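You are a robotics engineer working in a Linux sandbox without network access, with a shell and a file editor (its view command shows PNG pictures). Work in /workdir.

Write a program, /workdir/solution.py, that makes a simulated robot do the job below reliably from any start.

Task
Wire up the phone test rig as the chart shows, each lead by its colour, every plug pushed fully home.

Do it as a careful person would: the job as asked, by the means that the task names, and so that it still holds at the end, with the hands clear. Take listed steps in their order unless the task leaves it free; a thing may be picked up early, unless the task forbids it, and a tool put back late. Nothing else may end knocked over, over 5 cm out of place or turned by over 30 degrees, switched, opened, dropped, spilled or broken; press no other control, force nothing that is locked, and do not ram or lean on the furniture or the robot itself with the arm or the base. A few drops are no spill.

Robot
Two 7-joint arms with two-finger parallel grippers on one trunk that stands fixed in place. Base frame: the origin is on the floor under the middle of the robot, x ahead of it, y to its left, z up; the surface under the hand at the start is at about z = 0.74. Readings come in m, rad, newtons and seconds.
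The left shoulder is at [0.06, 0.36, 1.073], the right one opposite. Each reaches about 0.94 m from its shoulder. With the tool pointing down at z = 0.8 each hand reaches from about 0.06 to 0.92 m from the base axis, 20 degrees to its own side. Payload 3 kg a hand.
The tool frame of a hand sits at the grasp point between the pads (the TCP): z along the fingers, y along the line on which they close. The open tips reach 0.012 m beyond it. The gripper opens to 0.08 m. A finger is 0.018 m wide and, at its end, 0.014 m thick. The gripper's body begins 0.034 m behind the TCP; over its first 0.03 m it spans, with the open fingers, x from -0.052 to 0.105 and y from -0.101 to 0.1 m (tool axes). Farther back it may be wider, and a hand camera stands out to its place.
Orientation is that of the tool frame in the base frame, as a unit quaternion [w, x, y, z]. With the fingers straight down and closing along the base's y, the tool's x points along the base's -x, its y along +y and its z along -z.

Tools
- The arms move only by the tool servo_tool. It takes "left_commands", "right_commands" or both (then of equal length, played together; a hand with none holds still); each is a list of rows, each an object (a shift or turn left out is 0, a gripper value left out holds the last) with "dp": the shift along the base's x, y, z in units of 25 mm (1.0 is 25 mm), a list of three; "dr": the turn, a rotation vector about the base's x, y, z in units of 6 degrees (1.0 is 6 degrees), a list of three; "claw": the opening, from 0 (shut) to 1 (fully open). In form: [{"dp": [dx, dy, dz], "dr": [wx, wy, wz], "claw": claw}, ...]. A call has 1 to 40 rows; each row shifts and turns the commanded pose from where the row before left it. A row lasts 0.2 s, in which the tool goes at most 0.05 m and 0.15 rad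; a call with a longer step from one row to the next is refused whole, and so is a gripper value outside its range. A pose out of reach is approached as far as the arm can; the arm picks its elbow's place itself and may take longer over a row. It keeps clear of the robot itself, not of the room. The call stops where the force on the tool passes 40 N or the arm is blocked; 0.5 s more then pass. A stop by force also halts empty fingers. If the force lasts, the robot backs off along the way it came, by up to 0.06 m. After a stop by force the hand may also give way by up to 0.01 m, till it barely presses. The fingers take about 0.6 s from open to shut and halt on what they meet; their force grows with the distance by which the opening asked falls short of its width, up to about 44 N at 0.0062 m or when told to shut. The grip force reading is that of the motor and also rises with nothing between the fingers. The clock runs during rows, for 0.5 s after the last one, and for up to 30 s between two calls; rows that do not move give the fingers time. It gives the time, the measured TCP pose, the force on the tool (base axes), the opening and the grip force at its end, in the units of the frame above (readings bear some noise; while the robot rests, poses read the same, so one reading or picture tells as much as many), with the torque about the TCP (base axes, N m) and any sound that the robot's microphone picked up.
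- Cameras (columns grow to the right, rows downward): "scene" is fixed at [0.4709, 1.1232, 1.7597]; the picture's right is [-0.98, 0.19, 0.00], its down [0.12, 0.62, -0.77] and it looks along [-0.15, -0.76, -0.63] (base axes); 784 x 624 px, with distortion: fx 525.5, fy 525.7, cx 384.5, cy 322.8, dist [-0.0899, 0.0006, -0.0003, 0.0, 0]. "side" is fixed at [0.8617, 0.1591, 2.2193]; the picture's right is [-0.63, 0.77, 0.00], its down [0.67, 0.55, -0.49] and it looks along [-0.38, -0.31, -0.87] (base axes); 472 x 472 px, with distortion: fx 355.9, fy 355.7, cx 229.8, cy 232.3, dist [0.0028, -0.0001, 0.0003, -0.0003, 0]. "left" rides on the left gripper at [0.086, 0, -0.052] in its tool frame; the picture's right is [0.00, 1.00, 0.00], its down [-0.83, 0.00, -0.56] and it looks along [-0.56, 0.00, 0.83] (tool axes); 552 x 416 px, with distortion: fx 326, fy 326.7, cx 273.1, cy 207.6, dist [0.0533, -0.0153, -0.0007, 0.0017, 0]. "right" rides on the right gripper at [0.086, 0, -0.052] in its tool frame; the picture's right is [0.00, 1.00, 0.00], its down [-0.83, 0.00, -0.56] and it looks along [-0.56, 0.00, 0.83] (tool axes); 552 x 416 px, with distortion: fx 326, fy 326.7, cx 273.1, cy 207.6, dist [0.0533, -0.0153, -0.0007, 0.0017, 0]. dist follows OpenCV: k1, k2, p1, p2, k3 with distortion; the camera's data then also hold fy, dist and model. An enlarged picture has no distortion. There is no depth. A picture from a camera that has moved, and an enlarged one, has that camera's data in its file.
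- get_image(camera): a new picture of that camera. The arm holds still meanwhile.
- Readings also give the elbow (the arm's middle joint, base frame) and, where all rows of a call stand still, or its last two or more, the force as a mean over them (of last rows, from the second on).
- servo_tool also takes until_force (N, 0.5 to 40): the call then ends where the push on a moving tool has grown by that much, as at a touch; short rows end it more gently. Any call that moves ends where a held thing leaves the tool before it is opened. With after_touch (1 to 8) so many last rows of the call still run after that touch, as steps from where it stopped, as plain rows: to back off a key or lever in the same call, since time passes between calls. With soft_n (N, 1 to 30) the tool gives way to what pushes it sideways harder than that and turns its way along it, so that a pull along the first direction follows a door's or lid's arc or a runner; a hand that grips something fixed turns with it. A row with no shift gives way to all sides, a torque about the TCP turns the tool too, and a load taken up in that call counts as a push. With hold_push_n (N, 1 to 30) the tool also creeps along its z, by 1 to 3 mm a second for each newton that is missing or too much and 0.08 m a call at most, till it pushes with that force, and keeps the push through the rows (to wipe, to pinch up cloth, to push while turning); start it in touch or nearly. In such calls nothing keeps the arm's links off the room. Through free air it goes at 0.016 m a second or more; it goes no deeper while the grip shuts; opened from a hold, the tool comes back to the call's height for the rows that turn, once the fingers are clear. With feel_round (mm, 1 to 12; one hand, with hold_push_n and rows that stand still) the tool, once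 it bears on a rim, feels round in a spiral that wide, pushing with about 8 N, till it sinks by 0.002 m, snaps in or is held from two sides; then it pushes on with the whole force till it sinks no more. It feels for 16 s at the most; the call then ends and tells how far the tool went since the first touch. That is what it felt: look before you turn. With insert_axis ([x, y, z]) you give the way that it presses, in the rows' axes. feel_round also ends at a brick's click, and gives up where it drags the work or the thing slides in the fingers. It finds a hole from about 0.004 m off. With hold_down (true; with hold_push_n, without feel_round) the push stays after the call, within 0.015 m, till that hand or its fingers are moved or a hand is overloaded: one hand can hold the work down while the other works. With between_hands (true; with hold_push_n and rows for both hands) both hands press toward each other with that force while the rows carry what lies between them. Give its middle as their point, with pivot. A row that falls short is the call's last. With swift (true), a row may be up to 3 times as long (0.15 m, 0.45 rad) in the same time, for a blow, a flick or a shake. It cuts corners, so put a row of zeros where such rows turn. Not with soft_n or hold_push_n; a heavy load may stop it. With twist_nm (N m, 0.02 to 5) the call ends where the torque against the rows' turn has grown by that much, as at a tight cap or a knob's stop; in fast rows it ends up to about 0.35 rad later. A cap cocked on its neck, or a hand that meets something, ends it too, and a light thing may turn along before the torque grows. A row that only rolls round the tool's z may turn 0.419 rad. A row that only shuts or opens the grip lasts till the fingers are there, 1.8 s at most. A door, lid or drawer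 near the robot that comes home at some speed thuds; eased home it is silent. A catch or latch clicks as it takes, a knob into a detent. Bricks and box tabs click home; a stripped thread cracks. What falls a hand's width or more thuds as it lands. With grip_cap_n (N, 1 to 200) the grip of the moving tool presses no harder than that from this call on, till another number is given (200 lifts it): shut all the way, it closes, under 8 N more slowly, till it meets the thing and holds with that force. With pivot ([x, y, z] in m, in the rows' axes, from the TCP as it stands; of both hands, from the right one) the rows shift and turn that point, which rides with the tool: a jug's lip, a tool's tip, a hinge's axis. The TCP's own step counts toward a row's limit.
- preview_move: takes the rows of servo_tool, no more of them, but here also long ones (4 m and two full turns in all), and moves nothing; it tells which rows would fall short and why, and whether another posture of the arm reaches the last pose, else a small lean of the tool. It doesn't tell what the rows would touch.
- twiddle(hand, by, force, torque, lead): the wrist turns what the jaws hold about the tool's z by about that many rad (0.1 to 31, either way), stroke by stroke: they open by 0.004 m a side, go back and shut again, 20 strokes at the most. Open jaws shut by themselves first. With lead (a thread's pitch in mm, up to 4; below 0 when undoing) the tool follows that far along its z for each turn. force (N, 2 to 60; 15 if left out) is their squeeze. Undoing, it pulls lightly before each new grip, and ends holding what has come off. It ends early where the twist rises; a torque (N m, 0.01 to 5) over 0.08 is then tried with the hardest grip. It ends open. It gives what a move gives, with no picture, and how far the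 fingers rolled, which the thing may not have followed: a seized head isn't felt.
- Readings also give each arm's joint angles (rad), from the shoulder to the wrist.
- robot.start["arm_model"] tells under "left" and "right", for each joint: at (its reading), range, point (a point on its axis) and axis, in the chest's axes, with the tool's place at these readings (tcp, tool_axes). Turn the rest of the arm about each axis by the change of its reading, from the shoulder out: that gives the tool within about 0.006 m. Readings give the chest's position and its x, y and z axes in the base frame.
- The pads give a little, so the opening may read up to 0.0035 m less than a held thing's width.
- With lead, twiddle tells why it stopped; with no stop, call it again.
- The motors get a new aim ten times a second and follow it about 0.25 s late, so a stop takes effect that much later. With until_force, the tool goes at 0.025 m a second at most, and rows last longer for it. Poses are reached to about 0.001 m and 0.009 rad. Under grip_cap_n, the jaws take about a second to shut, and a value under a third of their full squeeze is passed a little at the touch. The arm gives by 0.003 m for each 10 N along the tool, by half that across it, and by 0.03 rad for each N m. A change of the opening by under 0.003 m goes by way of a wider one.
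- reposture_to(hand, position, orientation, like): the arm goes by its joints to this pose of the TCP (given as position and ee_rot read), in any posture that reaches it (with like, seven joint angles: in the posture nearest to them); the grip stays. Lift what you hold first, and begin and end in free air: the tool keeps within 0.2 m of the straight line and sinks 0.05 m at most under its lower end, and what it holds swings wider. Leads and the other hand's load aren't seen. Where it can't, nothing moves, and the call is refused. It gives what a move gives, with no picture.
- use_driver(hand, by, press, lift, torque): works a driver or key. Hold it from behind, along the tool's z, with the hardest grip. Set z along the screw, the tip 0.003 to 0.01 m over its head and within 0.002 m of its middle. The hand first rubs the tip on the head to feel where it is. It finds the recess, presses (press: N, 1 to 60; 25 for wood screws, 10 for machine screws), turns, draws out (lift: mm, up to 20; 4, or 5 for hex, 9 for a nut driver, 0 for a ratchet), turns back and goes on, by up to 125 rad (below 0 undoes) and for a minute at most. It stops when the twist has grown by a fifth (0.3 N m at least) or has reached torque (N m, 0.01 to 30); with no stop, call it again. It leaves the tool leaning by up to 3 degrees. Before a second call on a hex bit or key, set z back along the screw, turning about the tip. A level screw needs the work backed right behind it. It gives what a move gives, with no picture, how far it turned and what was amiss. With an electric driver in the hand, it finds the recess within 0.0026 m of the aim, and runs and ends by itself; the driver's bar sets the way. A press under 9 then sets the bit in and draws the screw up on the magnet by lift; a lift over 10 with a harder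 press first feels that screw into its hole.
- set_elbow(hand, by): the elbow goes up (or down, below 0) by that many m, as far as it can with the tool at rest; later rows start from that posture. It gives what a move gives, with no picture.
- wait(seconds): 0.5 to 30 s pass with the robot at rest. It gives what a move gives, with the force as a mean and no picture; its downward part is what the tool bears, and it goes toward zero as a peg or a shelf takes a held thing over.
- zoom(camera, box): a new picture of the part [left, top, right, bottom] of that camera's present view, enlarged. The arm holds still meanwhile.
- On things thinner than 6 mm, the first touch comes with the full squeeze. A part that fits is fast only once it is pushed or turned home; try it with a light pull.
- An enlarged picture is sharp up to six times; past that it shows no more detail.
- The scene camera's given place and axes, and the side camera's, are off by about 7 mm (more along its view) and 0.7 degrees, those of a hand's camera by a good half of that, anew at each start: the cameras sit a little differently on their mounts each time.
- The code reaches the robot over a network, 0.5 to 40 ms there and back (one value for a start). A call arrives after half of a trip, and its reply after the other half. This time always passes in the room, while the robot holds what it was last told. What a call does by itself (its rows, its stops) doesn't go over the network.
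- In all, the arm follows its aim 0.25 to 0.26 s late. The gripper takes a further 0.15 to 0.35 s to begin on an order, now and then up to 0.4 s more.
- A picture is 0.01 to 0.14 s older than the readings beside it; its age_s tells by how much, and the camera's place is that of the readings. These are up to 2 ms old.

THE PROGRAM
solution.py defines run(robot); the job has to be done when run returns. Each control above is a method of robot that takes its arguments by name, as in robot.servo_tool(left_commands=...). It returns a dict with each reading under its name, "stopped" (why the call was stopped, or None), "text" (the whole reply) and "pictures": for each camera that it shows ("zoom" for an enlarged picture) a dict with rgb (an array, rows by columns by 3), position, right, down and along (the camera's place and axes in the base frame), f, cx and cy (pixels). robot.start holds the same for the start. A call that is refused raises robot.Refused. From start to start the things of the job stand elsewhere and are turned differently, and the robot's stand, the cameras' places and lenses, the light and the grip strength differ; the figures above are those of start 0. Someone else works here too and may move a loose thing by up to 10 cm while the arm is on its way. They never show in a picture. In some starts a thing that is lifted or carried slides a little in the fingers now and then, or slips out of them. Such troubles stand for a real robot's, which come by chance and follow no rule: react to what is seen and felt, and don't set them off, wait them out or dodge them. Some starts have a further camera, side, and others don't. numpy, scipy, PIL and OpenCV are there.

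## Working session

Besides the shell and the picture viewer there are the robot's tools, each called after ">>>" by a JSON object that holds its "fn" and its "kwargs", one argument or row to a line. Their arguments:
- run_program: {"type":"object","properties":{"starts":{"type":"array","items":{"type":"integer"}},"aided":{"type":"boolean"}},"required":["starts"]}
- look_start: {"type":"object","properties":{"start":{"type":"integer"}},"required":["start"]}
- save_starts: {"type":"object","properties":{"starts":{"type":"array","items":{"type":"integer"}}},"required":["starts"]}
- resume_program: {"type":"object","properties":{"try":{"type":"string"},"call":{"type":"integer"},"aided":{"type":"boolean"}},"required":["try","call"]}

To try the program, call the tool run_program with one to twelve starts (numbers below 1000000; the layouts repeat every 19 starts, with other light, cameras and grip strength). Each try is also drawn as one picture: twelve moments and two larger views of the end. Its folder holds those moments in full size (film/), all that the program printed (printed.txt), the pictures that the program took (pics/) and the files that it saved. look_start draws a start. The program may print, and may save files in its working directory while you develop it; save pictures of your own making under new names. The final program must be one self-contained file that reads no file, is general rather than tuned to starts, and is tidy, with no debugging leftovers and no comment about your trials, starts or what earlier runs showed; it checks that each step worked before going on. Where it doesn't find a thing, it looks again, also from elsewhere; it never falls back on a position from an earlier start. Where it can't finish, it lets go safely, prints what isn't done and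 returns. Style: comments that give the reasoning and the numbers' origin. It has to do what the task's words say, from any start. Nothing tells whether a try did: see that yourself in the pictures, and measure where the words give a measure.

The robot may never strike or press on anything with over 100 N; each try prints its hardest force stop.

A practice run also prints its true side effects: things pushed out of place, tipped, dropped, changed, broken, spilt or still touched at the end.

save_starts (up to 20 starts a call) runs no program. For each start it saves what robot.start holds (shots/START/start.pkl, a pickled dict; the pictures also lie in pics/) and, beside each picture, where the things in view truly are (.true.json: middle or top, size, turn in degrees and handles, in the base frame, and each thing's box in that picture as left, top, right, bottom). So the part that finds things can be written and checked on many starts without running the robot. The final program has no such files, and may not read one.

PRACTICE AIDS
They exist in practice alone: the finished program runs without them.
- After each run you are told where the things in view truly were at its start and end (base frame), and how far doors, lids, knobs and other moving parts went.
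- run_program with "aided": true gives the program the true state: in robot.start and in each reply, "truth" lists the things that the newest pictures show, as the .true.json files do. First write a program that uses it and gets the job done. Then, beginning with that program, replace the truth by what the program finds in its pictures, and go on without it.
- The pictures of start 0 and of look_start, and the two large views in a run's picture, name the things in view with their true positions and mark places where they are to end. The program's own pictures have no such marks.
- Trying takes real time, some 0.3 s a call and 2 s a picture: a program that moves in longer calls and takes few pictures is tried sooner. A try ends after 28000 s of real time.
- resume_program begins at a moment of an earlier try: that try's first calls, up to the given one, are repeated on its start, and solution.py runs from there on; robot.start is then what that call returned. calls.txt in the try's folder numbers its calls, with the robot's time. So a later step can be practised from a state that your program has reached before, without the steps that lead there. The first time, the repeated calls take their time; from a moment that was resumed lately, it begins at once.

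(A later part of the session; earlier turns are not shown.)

>>> {"fn": "run_program", "kwargs": {
  "starts": [0,1,2,3]
}}

```text
start 0: the program ran to its end; ended at 1819 s after 811 calls; force stops 0; side effects: none; picture: runs/019_start0/film.png
truly, at the start (base frame, m): black test lead middle [0.514, 0.303, 0.743]; black plug middle [0.621, 0.37, 0.745], turned -66.0 degrees; black plug middle [0.633, 0.329, 0.745], turned -66.0 degrees; red test lead middle [0.504, 0.247, 0.744]; red plug middle [0.621, 0.289, 0.745], turned -79.0 degrees; red plug middle [0.629, 0.248, 0.745], turned -81.0 degrees; yellow test lead middle [0.53, 0.177, 0.743]; yellow plug middle [0.653, 0.183, 0.745], turned -101.0 degrees; yellow plug middle [0.651, 0.155, 0.746], turned -89.0 degrees; green test lead middle [0.538, 0.156, 0.745]; green plug middle [0.649, 0.099, 0.745], turned -124.0 degrees; green plug middle [0.623, 0.067, 0.745], turned -123.0 degrees; blue test lead middle [0.51, -0.008, 0.742]; blue plug middle [0.633, -0.019, 0.746], turned -105.0 degrees; blue plug middle [0.622, -0.059, 0.746], turned -105.0 degrees; pink test lead middle [0.526, -0.152, 0.742]
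truly, at the end (base frame, m): black test lead middle [0.624, 0.21, 0.766]; black plug middle [0.702, 0.085, 0.776], turned -90.0 degrees; black plug middle [0.703, 0.344, 0.776], turned -90.0 degrees; red test lead middle [0.596, 0.156, 0.743]; red plug middle [0.634, 0.275, 0.746], turned -32.0 degrees; red plug middle [0.654, 0.261, 0.745], turned -17.0 degrees; yellow test lead middle [0.591, 0.118, 0.768]; yellow plug middle [0.702, 0.195, 0.776], turned 51.0 degrees; yellow plug middle [0.702, 0.047, 0.776], turned -90.0 degrees; green test lead middle [0.594, 0.062, 0.764]; green plug middle [0.701, 0.157, 0.776], turned -89.0 degrees; green plug middle [0.702, 0.009, 0.776], turned -90.0 degrees; blue test lead middle [0.51, -0.011, 0.742]; blue plug middle [0.633, -0.021, 0.746], turned -97.0 degrees; blue plug middle [0.622, -0.059, 0.746], turned -105.0 degrees; pink test lead middle [0.526, -0.152, 0.742]
All 6 plugs are home as the chart shows.

start 1: the program ran to its end; ended at 934 s after 412 calls; force stops 0; side effects: none; picture: runs/019_start1/film.png
truly, at the start (base frame, m): black test lead middle [0.568, 0.457, 0.742]; black plug middle [0.686, 0.497, 0.745], turned -81.0 degrees; black plug middle [0.693, 0.455, 0.745], turned -81.0 degrees; red test lead middle [0.501, 0.352, 0.742]; red plug middle [0.623, 0.375, 0.745], turned -89.0 degrees; red plug middle [0.624, 0.333, 0.745], turned -89.0 degrees; yellow test lead middle [0.553, 0.225, 0.743]; yellow plug middle [0.657, 0.295, 0.745], turned -67.0 degrees; yellow plug middle [0.676, 0.25, 0.745], turned -68.0 degrees; green test lead middle [0.545, 0.258, 0.745]; green plug middle [0.643, 0.181, 0.746], turned 56.0 degrees; green plug middle [0.614, 0.164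, 0.745], turned 30.0 degrees; blue test lead middle [0.542, 0.005, 0.743]; blue plug middle [0.642, 0.075, 0.746], turned -64.0 degrees; blue plug middle [0.661, 0.038, 0.746], turned -64.0 degrees; pink test lead middle [0.552, -0.041, 0.743]
truly, at the end (base frame, m): black test lead middle [0.665, 0.316, 0.762]; black plug middle [0.753, 0.185, 0.776], turned 96.0 degrees; black plug middle [0.753, 0.444, 0.776], turned -162.0 degrees; red test lead middle [0.498, 0.336, 0.742]; red plug middle [0.623, 0.378, 0.745], turned -85.0 degrees; red plug middle [0.601, 0.241, 0.745], turned -129.0 degrees; yellow test lead middle [0.636, 0.218, 0.761]; yellow plug middle [0.753, 0.295, 0.776], turned -90.0 degrees; yellow plug middle [0.752, 0.147, 0.776], turned -90.0 degrees; green test lead middle [0.646, 0.196, 0.76]; green plug middle [0.752, 0.257, 0.776], turned 90.0 degrees; green plug middle [0.752, 0.109, 0.776], turned 90.0 degrees; blue test lead middle [0.542, 0.005, 0.743]; blue plug middle [0.642, 0.075, 0.746], turned -64.0 degrees; blue plug middle [0.661, 0.038, 0.746], turned -65.0 degrees; pink test lead middle [0.552, -0.041, 0.743]
All 6 plugs are home as the chart shows.

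start 2: the program ran to its end; ended at 3586 s after 1735 calls; force stops 1, the hardest at 40 N; side effects: none; picture: runs/019_start2/film.png
truly, at the start (base frame, m): black test lead middle [0.451, 0.348, 0.742]; black plug middle [0.571, 0.314, 0.745], turned -116.0 degrees; black plug middle [0.552, 0.276, 0.745], turned -116.0 degrees; red test lead middle [0.492, 0.264, 0.742]; red plug middle [0.609, 0.224, 0.745], turned -119.0 degrees; red plug middle [0.589, 0.187, 0.745], turned -119.0 degrees; yellow test lead middle [0.547, 0.089, 0.742]; yellow plug middle [0.666, 0.126, 0.745], turned -83.0 degrees; yellow plug middle [0.672, 0.085, 0.745], turned -83.0 degrees; green test lead middle [0.481, -0.049, 0.745]; green plug middle [0.576, 0.035, 0.746], turned -57.0 degrees; green plug middle [0.594, -0.004, 0.746], turned -57.0 degrees; blue test lead middle [0.54, -0.056, 0.743]; blue plug middle [0.663, -0.057, 0.746], turned -100.0 degrees; blue plug middle [0.656, -0.098, 0.746], turned -99.0 degrees; pink test lead middle [0.485, -0.162, 0.742]
truly, at the end (base frame, m): black test lead middle [0.451, 0.348, 0.742]; black plug middle [0.571, 0.314, 0.745], turned -116.0 degrees; black plug middle [0.552, 0.276, 0.745], turned -116.0 degrees; red test lead middle [0.492, 0.264, 0.742]; red plug middle [0.609, 0.224, 0.745], turned -119.0 degrees; red plug middle [0.589, 0.187, 0.745], turned -119.0 degrees; yellow test lead middle [0.547, 0.089, 0.742]; yellow plug middle [0.666, 0.126, 0.745], turned -83.0 degrees; yellow plug middle [0.672, 0.085, 0.745], turned -83.0 degrees; green test lead middle [0.483, -0.049, 0.745]; green plug middle [0.577, 0.035, 0.746], turned -57.0 degrees; green plug middle [0.596, -0.003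, 0.746], turned -56.0 degrees; blue test lead middle [0.542, -0.053, 0.743]; blue plug middle [0.663, -0.057, 0.746], turned -100.0 degrees; blue plug middle [0.657, -0.097, 0.746], turned -107.0 degrees; pink test lead middle [0.488, -0.154, 0.742]
All 6 plugs are home as the chart shows.

start 3: the program ran to its end; ended at 1065 s after 492 calls; force stops 0; side effects: none; picture: runs/019_start3/film.png
truly, at the start (base frame, m): black test lead middle [0.344, 0.182, 0.742]; black plug middle [0.466, 0.202, 0.745], turned -90.0 degrees; black plug middle [0.466, 0.16, 0.745], turned -90.0 degrees; red test lead middle [0.484, 0.297, 0.742]; red plug middle [0.602, 0.256, 0.745], turned -119.0 degrees; red plug middle [0.581, 0.219, 0.745], turned -119.0 degrees; yellow test lead middle [0.431, 0.078, 0.742]; yellow plug middle [0.547, 0.127, 0.745], turned -76.0 degrees; yellow plug middle [0.554, 0.086, 0.745], turned -77.0 degrees; green test lead middle [0.42, 0.01, 0.742]; green plug middle [0.54, 0.038, 0.745], turned -86.0 degrees; green plug middle [0.545, -0.004, 0.745], turned -91.0 degrees; blue test lead middle [0.502, -0.13, 0.746]; blue plug middle [0.607, -0.068, 0.746], turned -72.0 degrees; blue plug middle [0.62, -0.108, 0.746], turned -72.0 degrees; pink test lead middle [0.414, -0.115, 0.742]
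truly, at the end (base frame, m): black test lead middle [0.344, 0.182, 0.742]; black plug middle [0.466, 0.202, 0.745], turned -90.0 degrees; black plug middle [0.466, 0.16, 0.745], turned -90.0 degrees; red test lead middle [0.484, 0.297, 0.742]; red plug middle [0.602, 0.256, 0.745], turned -119.0 degrees; red plug middle [0.581, 0.219, 0.745], turned -119.0 degrees; yellow test lead middle [0.431, 0.078, 0.742]; yellow plug middle [0.547, 0.127, 0.745], turned -76.0 degrees; yellow plug middle [0.554, 0.086, 0.745], turned -77.0 degrees; green test lead middle [0.42, 0.01, 0.742]; green plug middle [0.54, 0.038, 0.745], turned -86.0 degrees; green plug middle [0.545, -0.004, 0.745], turned -91.0 degrees; blue test lead middle [0.501, -0.126, 0.746]; blue plug middle [0.607, -0.068, 0.746], turned -75.0 degrees; blue plug middle [0.62, -0.108, 0.746], turned -72.0 degrees; pink test lead middle [0.414, -0.115, 0.742]
All 6 plugs are home as the chart shows.
```

```bash
cd /workdir; cat summ.py; python3 summ.py 019 "" all | cut -c1-400; grep -h FINGERS runs/019*/log.txt | awk '{print $2}' | sort -n | uniq -c | tr '\n' ' '
```

```text
import sys,glob,re
# summ.py run [start] : one line per start, one token per attempt; troubles abbreviated
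for d in sorted(glob.glob('runs/%s_start%s'%(sys.argv[1],sys.argv[2] if len(sys.argv)>2 else '*'))):
    L=open(d+'/log.txt').read().splitlines()
    out='';last=None
    for l in L:
        w=l.split()
        if l.startswith('====='):
            if w[1] in ('press','redo'):
                out+=('\n  %s@%d:'%(w[1],float(w[3])) if w[1]!=last else '')+' ~'+w[2]
            elif w[1]!=last: out+='\n  %s@%d:'%(w[1],float(w[3]))
            else: out+=' |'
            last=w[1]
        elif l.startswith('CLOSE'): m=re.search(r'grip (None|\((?:np.float\d+\()?([\d.]+))',l); out+=' g'+(m.group(2) or '-')+'H'*('HIGH' in l)
        elif l.startswith('PULL'): out+=' P%.0f'%float(w[2])
        elif l.startswith('CHECK'):
            v=[float(x) for x in re.search(r'\[(.*)\]',l).group(1).split(',')]
            if float(w[4])<.1 or abs(v[0])>2.5 or abs(v[1])>2.3 or abs(v[2])>3.8: out+='\n  '+l; last=None
        elif l.startswith('ELBOW') and float(w[-1])>20: out+=' E'
        elif l.startswith('INSERT') and last=='press': out+=' SNAP!' if 'snap' in l else ' ok' if abs(float(re.search(r'off \[([^,]*)',l).group(1))+2)<2.2 else ' (%s)'%re.search(r'off \[([^,]*)',l).group(1)
        elif l.startswith('INSERT'): out+=' OK' if 'snap' in l else ' no(%s)'%re.search(r'off \[([^,]*)',l).group(1)
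        elif l.startswith('FOUND') and l.endswith('[]'): out+=' unseen'
        elif l.startswith('HOLD') and float(w[1])<0.2: out+=' q%.2f'%float(w[1])
        elif l.startswith(('TROUBLE','NOTE')):
            t=' '.join(w[1:]); t=re.sub(r'a move of .*? early: (stopped in row \d+ \(\w+ hand\): the )?','stop ',t); t=re.sub(r'hand stopped in row \d+ \((\w)\w+ hand\): the ',r'stop \1 ',t); t=re.sub(r'\b(the|plug|fingers|on|to|something)\b ?','',t)
            out+=' <'+t[:34].strip()+'>'
        elif l.startswith('   .') and re.search(r' (pop|thud|crack)',l) and not out.endswith('!'): out+=' '+re.search(r' (pop|thud|crack)',l).group(1)+'!'
        elif l.startswith('   .') and 'limit' in l and not out.endswith('40N'): out+=' 40N'
    out=re.sub(r' ~\S+ ok(?= ~|\n|$)','',out)
    lines=[x for x in out.split('\n') if x and (len(sys.argv)>3 or not re.fullmatch(r'\s*\w+@\d+:(( E)* g[\d.]+H? OK( \|)?)+',x))]
    print('##',d.split('/')[1],open(d+'/printed.txt').read().strip()[-200:],'E%d'%out.count(' E')); print('\n'.join(lines).replace(' E ',' ').replace(' E ',' ').replace(' E ',' '))
      5 0.08       8 0.09       7 0.1       6 0.11       4 0.12       7 0.13      11 0.14      12 0.15       9 0.16       9 0.17       8 0.18       2 0.19       3 0.2       4 0.21       3 0.23       4 0.24       4 0.25       1 0.26       8 0.27       2 0.28       5 0.29       5 0.3       2 0.31       2 0.32       1 0.33       3 0.34       4 0.35       1 0.36       1 0.37       2 0.39       4 0.4       3 0.43       2 0.45       2 0.46       1 0.47       3 0.48       3 0.52       1 0.59       1 0.69       1 0.71       1 0.72       1 0.8       1 0.87       1 0.92       1 0.93       1 1.09       1 1.12       2 1.21       1 1.23       1 1.24       1 1.28       1 1.29       1 1.3       2 1.33       1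 1.41       1 1.44       1 1.45       1 1.46       1 1.47       1 1.55       1 1.68 
```

```bash
cd /workdir; ls; wc -l src/*.py; cat summ.py
```

```text
ba0.py
build.py
colstat.py
cov.py
dev.py
exlib.py
hook.pkl
k2.py
k3.py
kin.py
lg.py
mont.py
off.py
pics
qs.py
runs
sh.py
shots
sol_015.py
solution.py
solution_012.py
src
src_009
src_010
src_012
src_015
start0
summ.py
t1.py
t10.py
t11.py
t12.py
t13.py
t14.py
t15.py
t16.py
t17.py
t18.py
t19.py
t2.py
t20.py
t21.py
t22.py
t23.py
t24.py
t25.py
t26.py
t27.py
t3.py
t4.py
t5.py
t6.py
t7.py
t8.py
t8b.py
t9.py
tile.py
v
x_collect.py
x_hook.py
x_lift.py
x_post.py
x_pull.py
  152 src/a_model.py
  178 src/b_view.py
  202 src/c_arms.py
  332 src/d_find.py
  183 src/e_grip.py
   57 src/f_chart.py
  570 src/g_job.py
 1674 total
import sys,glob,re
# summ.py run [start] : one line per start, one token per attempt; troubles abbreviated
for d in sorted(glob.glob('runs/%s_start%s'%(sys.argv[1],sys.argv[2] if len(sys.argv)>2 else '*'))):
    L=open(d+'/log.txt').read().splitlines()
    out='';last=None
    for l in L:
        w=l.split()
        if l.startswith('====='):
            if w[1] in ('press','redo'):
                out+=('\n  %s@%d:'%(w[1],float(w[3])) if w[1]!=last else '')+' ~'+w[2]
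            elif w[1]!=last: out+='\n  %s@%d:'%(w[1],float(w[3]))
            else: out+=' |'
            last=w[1]
        elif l.startswith('CLOSE'): m=re.search(r'grip (None|\((?:np.float\d+\()?([\d.]+))',l); out+=' g'+(m.group(2) or '-')+'H'*('HIGH' in l)
        elif l.startswith('PULL'): out+=' P%.0f'%float(w[2])
        elif l.startswith('CHECK'):
            v=[float(x) for x in re.search(r'\[(.*)\]',l).group(1).split(',')]
            if float(w[4])<.1 or abs(v[0])>2.5 or abs(v[1])>2.3 or abs(v[2])>3.8: out+='\n  '+l; last=None
        elif l.startswith('ELBOW') and float(w[-1])>20: out+=' E'
        elif l.startswith('INSERT') and last=='press': out+=' SNAP!' if 'snap' in l else ' ok' if abs(float(re.search(r'off \[([^,]*)',l).group(1))+2)<2.2 else ' (%s)'%re.search(r'off \[([^,]*)',l).group(1)
        elif l.startswith('INSERT'): out+=' OK' if 'snap' in l else ' no(%s)'%re.search(r'off \[([^,]*)',l).group(1)
        elif l.startswith('FOUND') and l.endswith('[]'): out+=' unseen'
        elif l.startswith('HOLD') and float(w[1])<0.2: out+=' q%.2f'%float(w[1])
        elif l.startswith(('TROUBLE','NOTE')):
            t=' '.join(w[1:]); t=re.sub(r'a move of .*? early: (stopped in row \d+ \(\w+ hand\): the )?','stop ',t); t=re.sub(r'hand stopped in row \d+ \((\w)\w+ hand\): the ',r'stop \1 ',t); t=re.sub(r'\b(the|plug|fingers|on|to|something)\b ?','',t)
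            out+=' <'+t[:34].strip()+'>'
        elif l.startswith('   .') and re.search(r' (pop|thud|crack)',l) and not out.endswith('!'): out+=' '+re.search(r' (pop|thud|crack)',l).group(1)+'!'
        elif l.startswith('   .') and 'limit' in l and not out.endswith('40N'): out+=' 40N'
    out=re.sub(r' ~\S+ ok(?= ~|\n|$)','',out)
    lines=[x for x in out.split('\n') if x and (len(sys.argv)>3 or not re.fullmatch(r'\s*\w+@\d+:(( E)* g[\d.]+H? OK( \|)?)+',x))]
    print('##',d.split('/')[1],open(d+'/printed.txt').read().strip()[-200:],'E%d'%out.count(' E')); print('\n'.join(lines).replace(' E ',' ').replace(' E ',' ').replace(' E ',' '))
```

```bash
cd /workdir; cat src/g_job.py
```

```text
# ---------------------------------------------------------------------------------------------
# The job
# ---------------------------------------------------------------------------------------------

LOOK_TILT = np.radians(15)          # the camera then looks almost straight down
FAR_BACK = -0.19                    # plugs behind this line need a view of their own
SHOW_X, SHOW_Z = -0.075, 0.065      # where a held plug is measured: just clear of the plugged leads
TRAVEL_Z = 0.09                     # with the TCP this high the hand passes over every case
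SNAG_FORCE = 5      # N: well over a lead's weight and stiffness, half of what it takes to seat a plug
ROUND = 7           # tries at one lead: each is a little bolder, and the last one starts over
PATIENCE = 4 * ROUND - 1


class Job:
    def __init__(self, robot):
        self.arms = Arms(robot)
        self.hand = None                # the working hand; the other one watches it
        self.wiring = {}                # colour -> its two sockets, from the chart
        self.faulty = []                # sockets whose plugs looked wrong at the last inspection
        self.plugged = {}               # socket name -> colour
        self.sightings = {}             # colour -> y of its loose plugs when last seen
        self.tries = Counter()          # colour -> tries since one of its plugs went in
        self.stuck = set()              # leads to be moved before they are gripped again
        self.maybe_caught = False       # whether a cable may hang on the working hand's fingers
        self.drift = {hand: np.zeros(3) for hand in HANDS}      # sockets as felt, less as seen
        self.dice = np.random.default_rng(0)

    def free_sockets(self, colour):
        return [socket for socket in self.wiring[colour] if socket.name not in self.plugged]

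    def used_sockets(self, colour=None):
        return [socket for socket in SOCKETS if socket.name in self.plugged
                and colour in (None, self.plugged[socket.name])]

    # ----- getting about -----

    def watch_pose(self, y):
        """Where the other hand stands, out of the way, to see a plug held at `y` from the side."""
        side = SIDE[self.hand]
        target = np.array([SHOW_X, side * min(side * y, max(side * socket.place[1] for socket in SOCKETS)), SHOW_Z])
        for effort in np.linspace(0, 1, 11):    # at a long stretch it keeps farther off and leans back
            pose = looking_at(target, 0.31 + 0.1 * effort, side * np.pi / 2, *np.radians([15, 10, -40 * side * effort]))
            if self.arms.span(OTHER[self.hand], pose) < GREATEST_SPAN:
                break
        return pose

    def travel(self, *path, opening=None, **options):
        """Take the working hand along `path`, with the other one keeping its distance."""
        stopped = self.arms.move({self.hand: path, OTHER[self.hand]: [self.watch_pose(pose.p[1]) for pose in path]},
                                 openings=None if opening is None else {self.hand: opening}, **options)
        if stopped:
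            self.maybe_caught = True
            raise Trouble(f"a move of the {self.hand} hand ended early: {stopped}")

    def carry(self, *path):
        self.travel(*path, pace=0.02, until_force=SNAG_FORCE)

    def carry_toward(self, *path):
        """Follow `path` as far as the cables allow."""
        with suppress(Trouble):
            self.carry(*path)

    def feel_to(self, *path, pace=0.005):
        """Move the working hand alone till it meets something. Returns whether it did."""
        return bool(self.arms.move({self.hand: path}, pace, until_force=SNAG_FORCE))

    def at_height(self, z):
        tool = self.arms.pose(self.hand)
        return tool.shifted((z - tool.p[2]) * Z)

    def hand_for(self, y):
        return "left" if y + self.arms.frame.p[1] > 0 else "right"

    def boldness(self, colour):
        rounds, tries = divmod(self.tries[colour] - 1, ROUND)
        return tries + 2 * rounds

    def workspace(self, colour, plug):
        # If nothing else helps, the arm may fold a little more tightly.
        return Workspace(self.arms, self.hand, plug.place, obstacles(self.used_sockets()),
                         LEAST_SPAN - 0.005 * self.boldness(colour))

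    # ----- looking -----

    def read_wiring(self):
        """Read the chart that stands behind the instruments, from other places if need be."""
        for distance, y in product((0.45, 0.38), (-0.47, -0.32, -0.62, -0.17, -0.77)):
            self.hand = self.hand_for(y)
            # Aimed low in the picture, the chart is clear of the fingers.
            self.travel(looking_at(np.array([0.25, y, 0.15]), distance, *np.radians([0, 25, -8])))
            self.arms.tag = 'chart'  #DBG
            if wiring := read_chart(self.arms.look(self.hand)):
                return wiring
            log('NOTE chart unread')  #DBG
        raise Trouble("the chart could not be read")

    def overview_pose(self, y, far_back=False):
        x, tilt = (-0.10, 0) if far_back else (-0.05, LOOK_TILT)
        return camera_at(np.array([x, y, 0.26]), camera_ahead(0, tilt))

    def wide_map(self, hand):
        self.arms.tag, self.arms.next_tag = getattr(self.arms, 'next_tag', 'over'), 'over'  #DBG
        view = self.arms.look(hand)
        return BenchMap(view, self.arms.pose(hand), self.arms.width(hand), (-0.15, view.pose.p[1]), 0.22, 0.001)

    def overview(self, y, near, far_back=False):
        """A map of the bench round `y`, by the hand that can work between there and `near`."""
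        y = np.clip(y, -0.9, 0.03)
        self.hand = self.hand_for((2 * y + near) / 3)
        self.travel(self.overview_pose(y, far_back), opening=FULL_OPENING)
        self.arms.mind_elbows()
        return self.wide_map(self.hand)

    def close_map(self, place, reach=0.065, level=PLUG_LEVEL):
        """A map from straight above, so that raised cables show where they really are."""
        foot = np.array([min(place[0], -0.028), place[1], level])
        for lean in np.radians(range(0, 30, 4)):        # close to the robot it has to lean away
            pose = Pose(foot, turned(lean * Y)) @ camera_at(0.165 * Z, camera_ahead(0, LOOK_TILT))
            if self.arms.span(self.hand, pose) > LEAST_SPAN + 0.015:
                break
        self.travel(pose, opening=FULL_OPENING)
        self.arms.mind_elbows()
        self.arms.tag = 'close %.4f %.4f %.4f %.4f' % (*place, reach, level)  #DBG
        view = self.arms.look(self.hand, [*place, level], 1.4)
        return BenchMap(view, self.arms.pose(self.hand), self.arms.width(self.hand), place, reach, 0.0005, level)

    def course_of(self, colour, bench, cable):
        """A traced cable in space. Two more views, at right angles, show its height however it runs."""
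        maps = []
        for side in (0.09, -0.09):
            self.travel(camera_at(np.array([0.03, bench.eye[1] + side, 0.26]), camera_ahead(0, 0)))
            self.arms.next_tag = 'stereo'  #DBG
            maps.append(self.wide_map(self.hand))
        return bench.course(colour, cable, maps)

    def as_seen(self, socket, bench):
        """Where a seated plug shows on a map of the bench."""
        return Plug(bench.apparent(socket.place - BODY_LENGTH / 2 * X), 0, socket.kind, 1)

    def loose_plugs(self, bench, colour):
        free = self.free_sockets(colour)
        # Any seated plug casts a shadow that may pass for black.
        seated = [self.as_seen(socket, bench) for socket in self.used_sockets(None if colour == "black" else colour)]
        return [plug for plug in bench.plugs(colour, sorted({socket.kind for socket in free}))
                if plug.place[0] < -0.005 and not any(overlap(plug, other) for other in seated)][:len(free)]

    def survey(self):
        """Note where each lead lies. Returns them in the order in which they bury each other least."""
        maps = []
        for stops in ((-0.02, -0.5), (-0.26, -0.74)):
            self.arms.move({hand: [self.overview_pose(y)] for hand, y in zip(HANDS, stops)})
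            maps += [self.wide_map(hand) for hand in HANDS]
        harm = Counter()        # (a, b) -> harm of doing a before b
        for colour in self.wiring:
            bench, plugs = max(((bench, self.loose_plugs(bench, colour)) for bench in maps),
                               key=lambda found: sum(plug.score for plug in found[1]))
            if plugs:
                self.sightings[colour] = plugs[0].place[1]
                harm.update({(colour, other): 1.5 for other in bench.lying_on(colour, plugs)})
                harm.update({(other, colour): sum(covers(hanging_loop(sockets), plug) for plug in plugs)
                             for other, sockets in self.wiring.items()})
        order, waiting = [], list(self.wiring)
        while waiting:
            order.append(min(waiting, key=lambda a: sum(1.5 * harm[a, b] - harm[b, a] for b in waiting if b != a)))
            waiting.remove(order[-1])
        log('SURVEY', {c: round(float(y), 3) for c, y in self.sightings.items()}, order, 'harm', round(sum(harm[a, b] for i, a in enumerate(order) for b in order[i + 1:]), 1), 'was', round(sum(harm[a, b] for i, a in enumerate(list(self.wiring)) for b in list(self.wiring)[i + 1:]), 1))  #DBG
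        return order

    def find(self, colour):
        """A map centred on this lead, and its loose plugs; none if they are hidden."""
        home = np.mean([socket.place[1] for socket in self.free_sockets(colour)])
        start = self.sightings.get(colour, home)
        # A plugged lead cannot be far, but a loose one may be anywhere.
        shifts = (0, 0.2, -0.2) if self.used_sockets(colour) else (0, 0.2, -0.2, 0.4, -0.4, 0.6, -0.6)
        seen = []
        for y, far_back in product([start + shift for shift in shifts if -1.0 < start + shift < 0.15], (False, True)):
            bench = self.overview(y, home, far_back)
            plugs = self.loose_plugs(bench, colour)
            seen += plugs
            # A poor match is taken at first; if that leads nowhere, a better one is looked for.
            if plugs and plugs[0].score > (0.3 if self.tries[colour] < 3 else 0.5):
                break
        if seen:
            x, y = max(seen, key=lambda plug: plug.score).place
            self.sightings[colour] = y
            if not plugs or abs(y - bench.eye[1]) > 0.08 or far_back != (x < FAR_BACK):
                bench = self.overview(y, home, x < FAR_BACK)
                plugs = self.loose_plugs(bench, colour)
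        return bench, plugs

    def clutter(self, colour, bench, plug, cable):
        # From a socket the cable hangs for about 13 cm before it lies on the bench.
        hanging = [bench.cable(colour, self.as_seen(socket, bench), 0.13) for socket in self.used_sockets(colour)]
        return bench.clutter(colour, plug, cable, hanging, set(self.plugged.values()))

    # ----- gripping and letting go -----

    def grip_at(self, tool, opening, shut=0.0, pace=0.005):
        """Come straight down to `tool` and shut the fingers, unless they land high on something."""
        arms, hover = self.arms, tool.shifted(0.04 * Z)
        self.travel(tool.shifted(max(0.045, TRAVEL_Z - tool.p[2]) * Z), opening=opening)
        arms.move({self.hand: [hover]}, 0.02)
        arms.settle(self.hand, hover)
        self.maybe_caught = True
        if self.feel_to(tool.shifted(0.006 * Z)) or self.feel_to(tool, pace=pace) or arms.force(self.hand)[2] > 2:
            short = arms.pose(self.hand).p[2] - tool.p[2]
            if short > 0.006:       # more than a cable's thickness
                raise Trouble(f"the fingers landed on something {short:.3f} m too high")
            arms.move({self.hand: [arms.pose(self.hand).shifted(0.0005 * Z)]})
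        arms.set_fingers(self.hand, shut)

    def fingers_bare(self):
        self.arms.set_fingers(self.hand, 0)
        self.arms.tag = 'fingers'  #DBG
        caught = cable_on_fingers(self.arms.look(self.hand), self.arms.pose(self.hand))
        log('FINGERS', round(float(cable_on_fingers.values), 2), self.arms.width(self.hand))  #DBG
        return not caught and self.arms.width(self.hand) < 0.0015

    def shake_off(self, first_side):
        """Slide a cable off the ledge behind a pad: slacken it, then sweep the open hand both ways."""
        log('NOTE shake off')  #DBG
        spot = self.at_height(min(self.arms.pose(self.hand).p[2], 0.07))
        spot.p[0] = np.clip(spot.p[0], -0.12, SHOW_X)
        self.carry_toward(spot)
        self.arms.set_fingers(self.hand, 0.05)
        for side in (first_side, -first_side, 0):
            end = spot.shifted(0.09 * side * spot.r[:, 1])
            self.carry_toward(end.shifted(min(0, SHOW_X - end.p[0]) * X))

    def let_go(self):
        """Open the fingers a little and rise to travel height, with no cable caught on them."""
        if self.maybe_caught:
            if self.arms.width(self.hand) < 0.02:
                self.arms.set_fingers(self.hand, self.arms.width(self.hand) + 0.008)
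            for side in (1, -1, 1, -1):
                if not self.feel_to(self.at_height(TRAVEL_Z)) and self.fingers_bare():
                    break
                self.shake_off(side)
            else:
                self.feel_to(self.at_height(TRAVEL_Z))
        self.maybe_caught = False

    def lay_down(self, tool):
        """Lay what is held down at this tool pose, or as near to it as its cable allows."""
        here = self.arms.pose(self.hand)
        if here.p[0] > SHOW_X and here.p[2] > 0.025:
            self.feel_to(here.shifted((SHOW_X - here.p[0]) * X))
        height = max(self.arms.pose(self.hand).p[2], 0.06 * (np.linalg.norm((here.p - tool.p)[:2]) > 0.04))
        self.carry_toward(self.at_height(height), tool.shifted((height - tool.p[2]) * Z))
        self.feel_to(self.at_height(tool.p[2] + 0.003))

    # ----- pulling a plug into the clear -----

    def pull_clear(self, colour, bench, plug, cable):
        """Draw a plug out from under other leads, or away from the cases, by its cable."""
        used, boldness = self.used_sockets(colour), self.boldness(colour)
        pull = plan_pull(self.course_of(colour, bench, cable), bench, self.clutter(colour, bench, plug, cable),
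                         self.workspace(colour, plug), used[0].place if used else None,
                         lambda n: boldness * self.dice.random(n))
        if pull: log('PULL', colour, pull.cost, pull.start.p, np.degrees(wrap(pull.start.heading)), pull.end.p, np.degrees(wrap(pull.end.heading)), 'spot', *pull.spot)  #DBG
        if pull is None or pull.cost > 13 + 4 * boldness and self.tries[colour] % ROUND:
            raise Blocked(f"the {colour} cable cannot be reached")
        # Shut to half the cable's thickness the fingers hold it well and do not wedge on it.
        self.grip_at(pull.start, PINCH_OPENING, shut=0.0012, pace=0.002)
        log('PINCH', self.arms.width(self.hand), self.arms.pose(self.hand).p[2] - pull.start.p[2])  #DBG
        if self.arms.width(self.hand) < 0.002:
< truncated lines 267-309 >
...off = (arms.pose(self.hand) @ held).apply(BODY_LENGTH / 2 * X) - socket.place
        log('INSERT', socket.name, self.hand, force, 'off', (off * 1e3).round(1), 'drift', (self.drift[self.hand] * 1e3).round(1), arms.sounds[heard:], arms.reading['time'])  #DBG
        return "snap" in arms.sounds[heard:], off

    def measure(self, colour, socket, expected):
        """Show the held plug to the other hand. Returns how it sits in the fingers, and how surely."""
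        arms, scorers = self.arms, []
        for z in (SHOW_Z, SHOW_Z + 0.035):
            self.carry(Pose([SHOW_X, socket.place[1], z]) @ expected.inverse())
            arms.tag = 'side %s %s %s' % (colour, socket.kind, ' '.join('%.5f' % v for v in np.r_[expected.p, Rotation.from_matrix(expected.r).as_rotvec()]))  #DBG
            view = arms.look(OTHER[self.hand], (arms.pose(self.hand) @ expected).p, 3)
            scorers.append(side_scorer(view, arms.pose(self.hand), expected, socket.kind, colour))
            held, quality = measure_hold(scorers, expected)
            log('HOLD', quality, ((expected.inverse() @ held).p * 1e3).round(1), np.degrees(expected.turn_to(held)[1]), arms.width(self.hand))  #DBG
            # A surprising result may come from the cables behind it, so then that background is changed.
            if quality > 0.25 and np.linalg.norm(held.p - expected.p) < 0.004 and np.linalg.norm(held.turn_to(expected)) < 0.08:
                break
        return held, quality

    def seat(self, colour, socket, held):
        """Feel the held plug into its socket and push it home."""
        arms, hand = self.arms, self.hand
        for _ in range(3):
            held, quality = self.measure(colour, socket, held)
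            home = self.insertion_pose(socket, held)
            if quality < 0.1 or not self.holds(socket.kind) or home is None:
                raise Trouble(f"the {colour} plug sits badly in the fingers")
            before = home.shifted(-(KINDS[socket.kind].tip + 0.003) * X)
            if self.feel_to(before.shifted(-0.008 * X), before):
                raise Trouble(f"the {colour} plug caught before {socket.name}")
            arms.settle(hand, before)
            # The catch takes about 10 N; a plug that went in a little askew needs more.
            snapped, off = self.push_home(socket, held, 18, 4)
            if not snapped and off[0] > 0.002 - KINDS[socket.kind].tip:
                snapped, off = self.push_home(socket, held, 28, 1)
            if snapped:
                self.drift[hand] += 0.4 * np.clip(off - self.drift[hand], -0.002, 0.002)
                self.plugged[socket.name] = colour
                return
            arms.move({hand: [arms.pose(hand).shifted(-0.025 * X)]}, 0.005)
        raise Trouble(f"the {colour} plug did not snap into {socket.name}")

    def before_socket(self, socket, held):
        """The tool pose that lays the held plug on the bench, facing its socket."""
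        return lying(Plug((-0.12, socket.place[1]), 0, socket.kind, 1)) @ held.inverse()

    def plug_in(self, colour, plug, socket, grip, covered):
        """Take `plug` to `socket`; `covered` says that a cable lies over its front."""
        arms = self.arms
        self.stuck.add(colour)
        self.grip_at(grip.tool, grip.opening)
        # The width in the fingers tells the two ends of a USB lead apart better than the picture.
        fitting = [s for s in [socket] + self.free_sockets(colour) if self.holds(s.kind)]
        if not fitting:
            raise Trouble(f"the fingers closed to {arms.width(self.hand):.4f} m on the {colour} plug")
        socket, tool = fitting[0], arms.pose(self.hand)
        held = tool.inverse() @ lying(plug._replace(heading=grip.facing, kind=socket.kind))
        held.p[1] = 0
        rest = tool.shifted([*(-(0.032 if covered else 0.008) * toward(plug.heading)), 0])
        # On a long way the lead is lifted higher, so that it does not sweep the others along.
        height = np.interp(abs(socket.place[1] - plug.place[1]) + 0.05 * abs(wrap(grip.facing)), (0.05, 0.15), (0.07, 0.10))
        try:
            self.carry(rest.shifted(0.006 * Z), rest.shifted(height * Z),
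                       Pose([SHOW_X, socket.place[1], height]) @ held.inverse())
            rest = self.before_socket(socket, held)
            if self.insertion_pose(socket, held):
                self.seat(colour, socket, held)
                self.tries[colour] = 0
            else:       # this grip has no room at a tall case, but now the plug can be taken afresh
                self.lay_down(rest)
                self.sightings[colour] = socket.place[1]
            self.stuck.discard(colour)
        except Trouble:
            if arms.width(self.hand) > 0.0015:
                self.lay_down(rest)
            else:
                self.stuck.discard(colour)
            self.sightings[colour] = arms.pose(self.hand).p[1]
            raise
        self.let_go()

    # ----- choosing what to do -----

    def grip_for(self, colour, bench, plug):
        clutter = self.clutter(colour, bench, plug, bench.cable(colour, plug, 0.05))
        grip = plan_grip(plug, bench, clutter, self.workspace(colour, plug))
        front = placed([*plug.place, plug.heading], patch((0.008, 0.032), (0, 0.003)))
        return grip, bench.at(clutter, front)[..., 0].mean() > 0.06

    def choose(self, colour, bench, plugs):
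        """The plug to take next and its socket."""
        options = []
        for plug in plugs:
            grip, _ = self.grip_for(colour, bench, plug)
            for socket in (socket for socket in self.free_sockets(colour) if socket.kind == plug.kind):
                # A short way leaves the second plug where it is, unless the cable then hangs over it.
                cable = np.linspace((-0.05, socket.place[1]), plug.place - 0.15 * toward(plug.heading), 30)
                options.append((min(grip.cost if grip else 15, 15) + 30 * abs(plug.place[1] - socket.place[1])
                                + sum(4 * covers(cable, other) for other in plugs if other is not plug)
                                - 8 * plug.score + self.boldness(colour) * self.dice.random(), plug, socket))
        return min(options, key=lambda option: option[0])[1:]

    def advance(self, colour):
        """Take one step with this lead: plug one end in, or else move it to where it can be gripped."""
        bench, plugs = self.find(colour)
        log('FOUND', colour, [(round(p.score, 2), p.place.round(3).tolist(), round(np.degrees(p.heading)), p.kind) for p in plugs])  #DBG
        if not plugs:
            return self.dig_out(colour)
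        plug, socket = self.choose(colour, bench, plugs)
        if others := [other.place[1] for other in plugs if other is not plug]:
            self.sightings[colour] = others[0]
        close = self.close_map(plug.place)
        same = [other for other in close.plugs(colour, [plug.kind]) if np.linalg.norm(other.place - plug.place) < 0.02]
        if same:
            plug = same[0]
            grip, covered = self.grip_for(colour, close, plug)
            log('CLOSE', colour, plug.score, plug.place, np.degrees(plug.heading), socket.name, 'grip', grip and (round(float(grip.cost), 1), round(float(grip.opening), 4), round(np.degrees(grip.tool.heading)), round(np.degrees(np.arccos(-grip.tool.r[2, 2])))), covered, 'HIGH' if grip and plan_grip.gap > LOW_GAP else '')  #DBG
            # Now and then a stuck plug is simply gripped again, in case its cable is no help.
            if grip and grip.cost < 5 + 2 * self.boldness(colour) and (colour not in self.stuck or self.tries[colour] % 4 == 3):
                return self.plug_in(colour, plug, socket, grip, covered)
        elif self.tries[colour] % 2:
            raise Trouble(f"the {colour} plug was not there on a closer look")
        cable = bench.cable(colour, plug, 0.31)
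        middle = (cable[:, 1].min() + cable[:, 1].max()) / 2
        if abs(middle - bench.eye[1]) > 0.06:       # the cable runs off toward the picture's side
            bench = self.overview(middle, middle)
            cable = bench.cable(colour, plug, 0.31)
        return self.pull_clear(colour, bench, plug, cable)

    def still_to_try(self, colours):
        return [colour for colour in colours if self.free_sockets(colour) and self.tries[colour] < PATIENCE]

    def wire(self, order):
        """Plug the leads in, in this order as far as they allow it."""
        while waiting := self.still_to_try(order):
            if self.arms.reading['time'] > 4500: break  #DBG
            colour, blocked = waiting[0], False
            self.tries[colour] += 1
            self.arms.sounds.clear()
            log('=====', colour, self.tries[colour], self.arms.reading['time'])  #DBG
            try:
                if self.tries[colour] % ROUND == 0 and self.used_sockets(colour):
                    self.press(self.used_sockets(colour)[0], afresh=True, untangle=True)
                else:
                    self.advance(colour)
            except Trouble as trouble:
                log('TROUBLE', trouble)  #DBG
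                blocked = isinstance(trouble, Blocked)
                self.let_go()
            if "pop" in self.arms.sounds:       # a plug came out
                for socket in self.inspect():
                    self.press(socket, afresh=True)
            if blocked or self.tries[colour] % 4 == 0 and self.tries[colour]:
                order.append(order.pop(order.index(colour)))        # the others may make way for it

    # ----- plugs that are in -----

    def untangle(self, colour, socket, held):
        """Lift a lead by the held plug till it hangs free and untwists; lay it back on top of the others."""
        start = Pose([SHOW_X, socket.place[1], 0.1]) @ held.inverse()
        y = np.mean([end.place[1] for end in self.wiring[colour]]) + self.dice.uniform(-0.04, 0.04)
        self.sightings[colour] = y
        self.stuck.discard(colour)
        self.carry_toward(start, Pose([-0.1, y, CABLE_LENGTH + 0.08], start.r))
        # Drawn backward as it lands, the loose plug comes to face the sockets.
        self.carry_toward(Pose([-0.15, y, min(self.arms.pose(self.hand).p[2], 0.25)], start.r))
        self.carry(start)

    def press(self, socket, afresh, untangle=False):
        """Grip a seated plug and push it home once more; if `afresh`, draw it out and seat it anew."""
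        arms, colour = self.arms, self.plugged[socket.name]
        log('=====', 'lift' if untangle else 'redo' if afresh else 'press', socket.name.replace(' ', '_'), arms.reading['time'])  #DBG
        self.hand = self.hand_for(socket.place[1])
        held = grip_pose((-0.002, 0), 0, np.radians(20)).inverse() @ lying(Plug((0, 0), 0, socket.kind, 1))
        try:
            self.grip_at(self.insertion_pose(socket, held).shifted(-0.002 * X), KINDS[socket.kind].width + 0.011)
            if not self.holds(socket.kind):
                if arms.width(self.hand) < 0.006:
                    del self.plugged[socket.name]
                raise Trouble(f"the fingers closed to {arms.width(self.hand):.4f} m at {socket.name}")
            if afresh:
                del self.plugged[socket.name]
                arms.move({self.hand: [arms.pose(self.hand).shifted(-0.025 * X)]}, 0.005)
                if untangle:
                    self.untangle(colour, socket, held)
                self.seat(colour, socket, held)
            else:
                self.push_home(socket, held, 18, 1)
        except Trouble as trouble:
            log('TROUBLE', trouble)  #DBG
            if socket.name not in self.plugged:
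                self.sightings[colour] = socket.place[1]
                if self.holds(socket.kind):
                    self.lay_down(self.before_socket(socket, held))
        self.let_go()

    def inspect(self):
        """Look at the plugs from above, three sockets at a time. Returns those that are not home."""
        faulty = []
        for first in range(0, len(SOCKETS), 3):
            if not (sockets := [socket for socket in SOCKETS[first:first + 3] if socket.name in self.plugged]):
                continue
            middle = np.mean([SOCKETS[first + i].place[1] for i in (0, 2)])
            self.hand = self.hand_for(middle)
            panel = self.close_map((-0.028, middle), 0.075, SOCKET_Z)
            for socket in sockets:
                home = np.array([self.drift[self.hand][0] - BODY_LENGTH / 2, socket.place[1], 0])
                fit, quality = search(panel.outline_scorer(socket.kind, self.plugged[socket.name]),
                                      trials_round(home - 0.008 * X, (0.012, 0.003, 0.18), (25, 7, 7)), (0.001, 0.001, 0.03))
                log('CHECK', socket.name, self.plugged[socket.name], round(quality, 2), ((fit - home) * (1e3, 1e3, 57.3)).round(1))  #DBG
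                # The camera places a seated plug to about 1 mm and 2 degrees; a loose one sags and skews.
                if quality < 0.08 or (np.abs(fit - home) > (0.003, 0.0028, 0.08)).any():
                    faulty.append(socket)
        return faulty

    # ----- the whole -----

    def work(self):
        self.arms.find_rig()
        self.wiring = self.read_wiring()
        order = self.survey()
        self.wire(order)
        self.faulty = self.inspect()
        for _ in range(3):
            for socket in self.faulty:
                self.press(socket, afresh=True)
            self.wire(order)
            # A tug on its cable can draw a plug out by less than a picture shows for certain.
            for socket in self.used_sockets():
                self.press(socket, afresh=False)
            self.faulty = self.inspect()
            if not self.faulty and not self.still_to_try(self.wiring):
                break
        for y in (-0.7, -0.4, -0.1):  #DBG
            self.overview(y, y)  #DBG

    def stand_clear(self):
        """Put down anything still held, then raise both hands well above the bench."""
        arms = self.arms
        if self.hand:
            if 0.002 < arms.width(self.hand) < 0.017 and arms.pose(self.hand).p[0] < -0.03:
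                self.lay_down(self.at_height(FINGER_REACH))
            self.let_go()
            arms.move({hand: [Pose([-0.12, arms.pose(hand).p[1], 0.3], arms.pose(hand).r)] for hand in HANDS})

    def report(self):
        undone = [f"the {colour} lead is not plugged into {socket.name}"
                  for colour in self.wiring for socket in self.free_sockets(colour)]
        undone += [f"the plug in {socket.name} may not be fully home" for socket in self.faulty]
        if not self.wiring:
            undone = ["no lead is plugged in"]
        print("Not done: " + "; ".join(undone) if undone else f"All {len(self.plugged)} plugs are home as the chart shows.")


def run(robot):
    job = Job(robot)
    for stage in (job.work, job.stand_clear):
        try:
            stage()
        except (Trouble, robot.Refused) as trouble:
            print("Stopped:", trouble)
    job.report()
```

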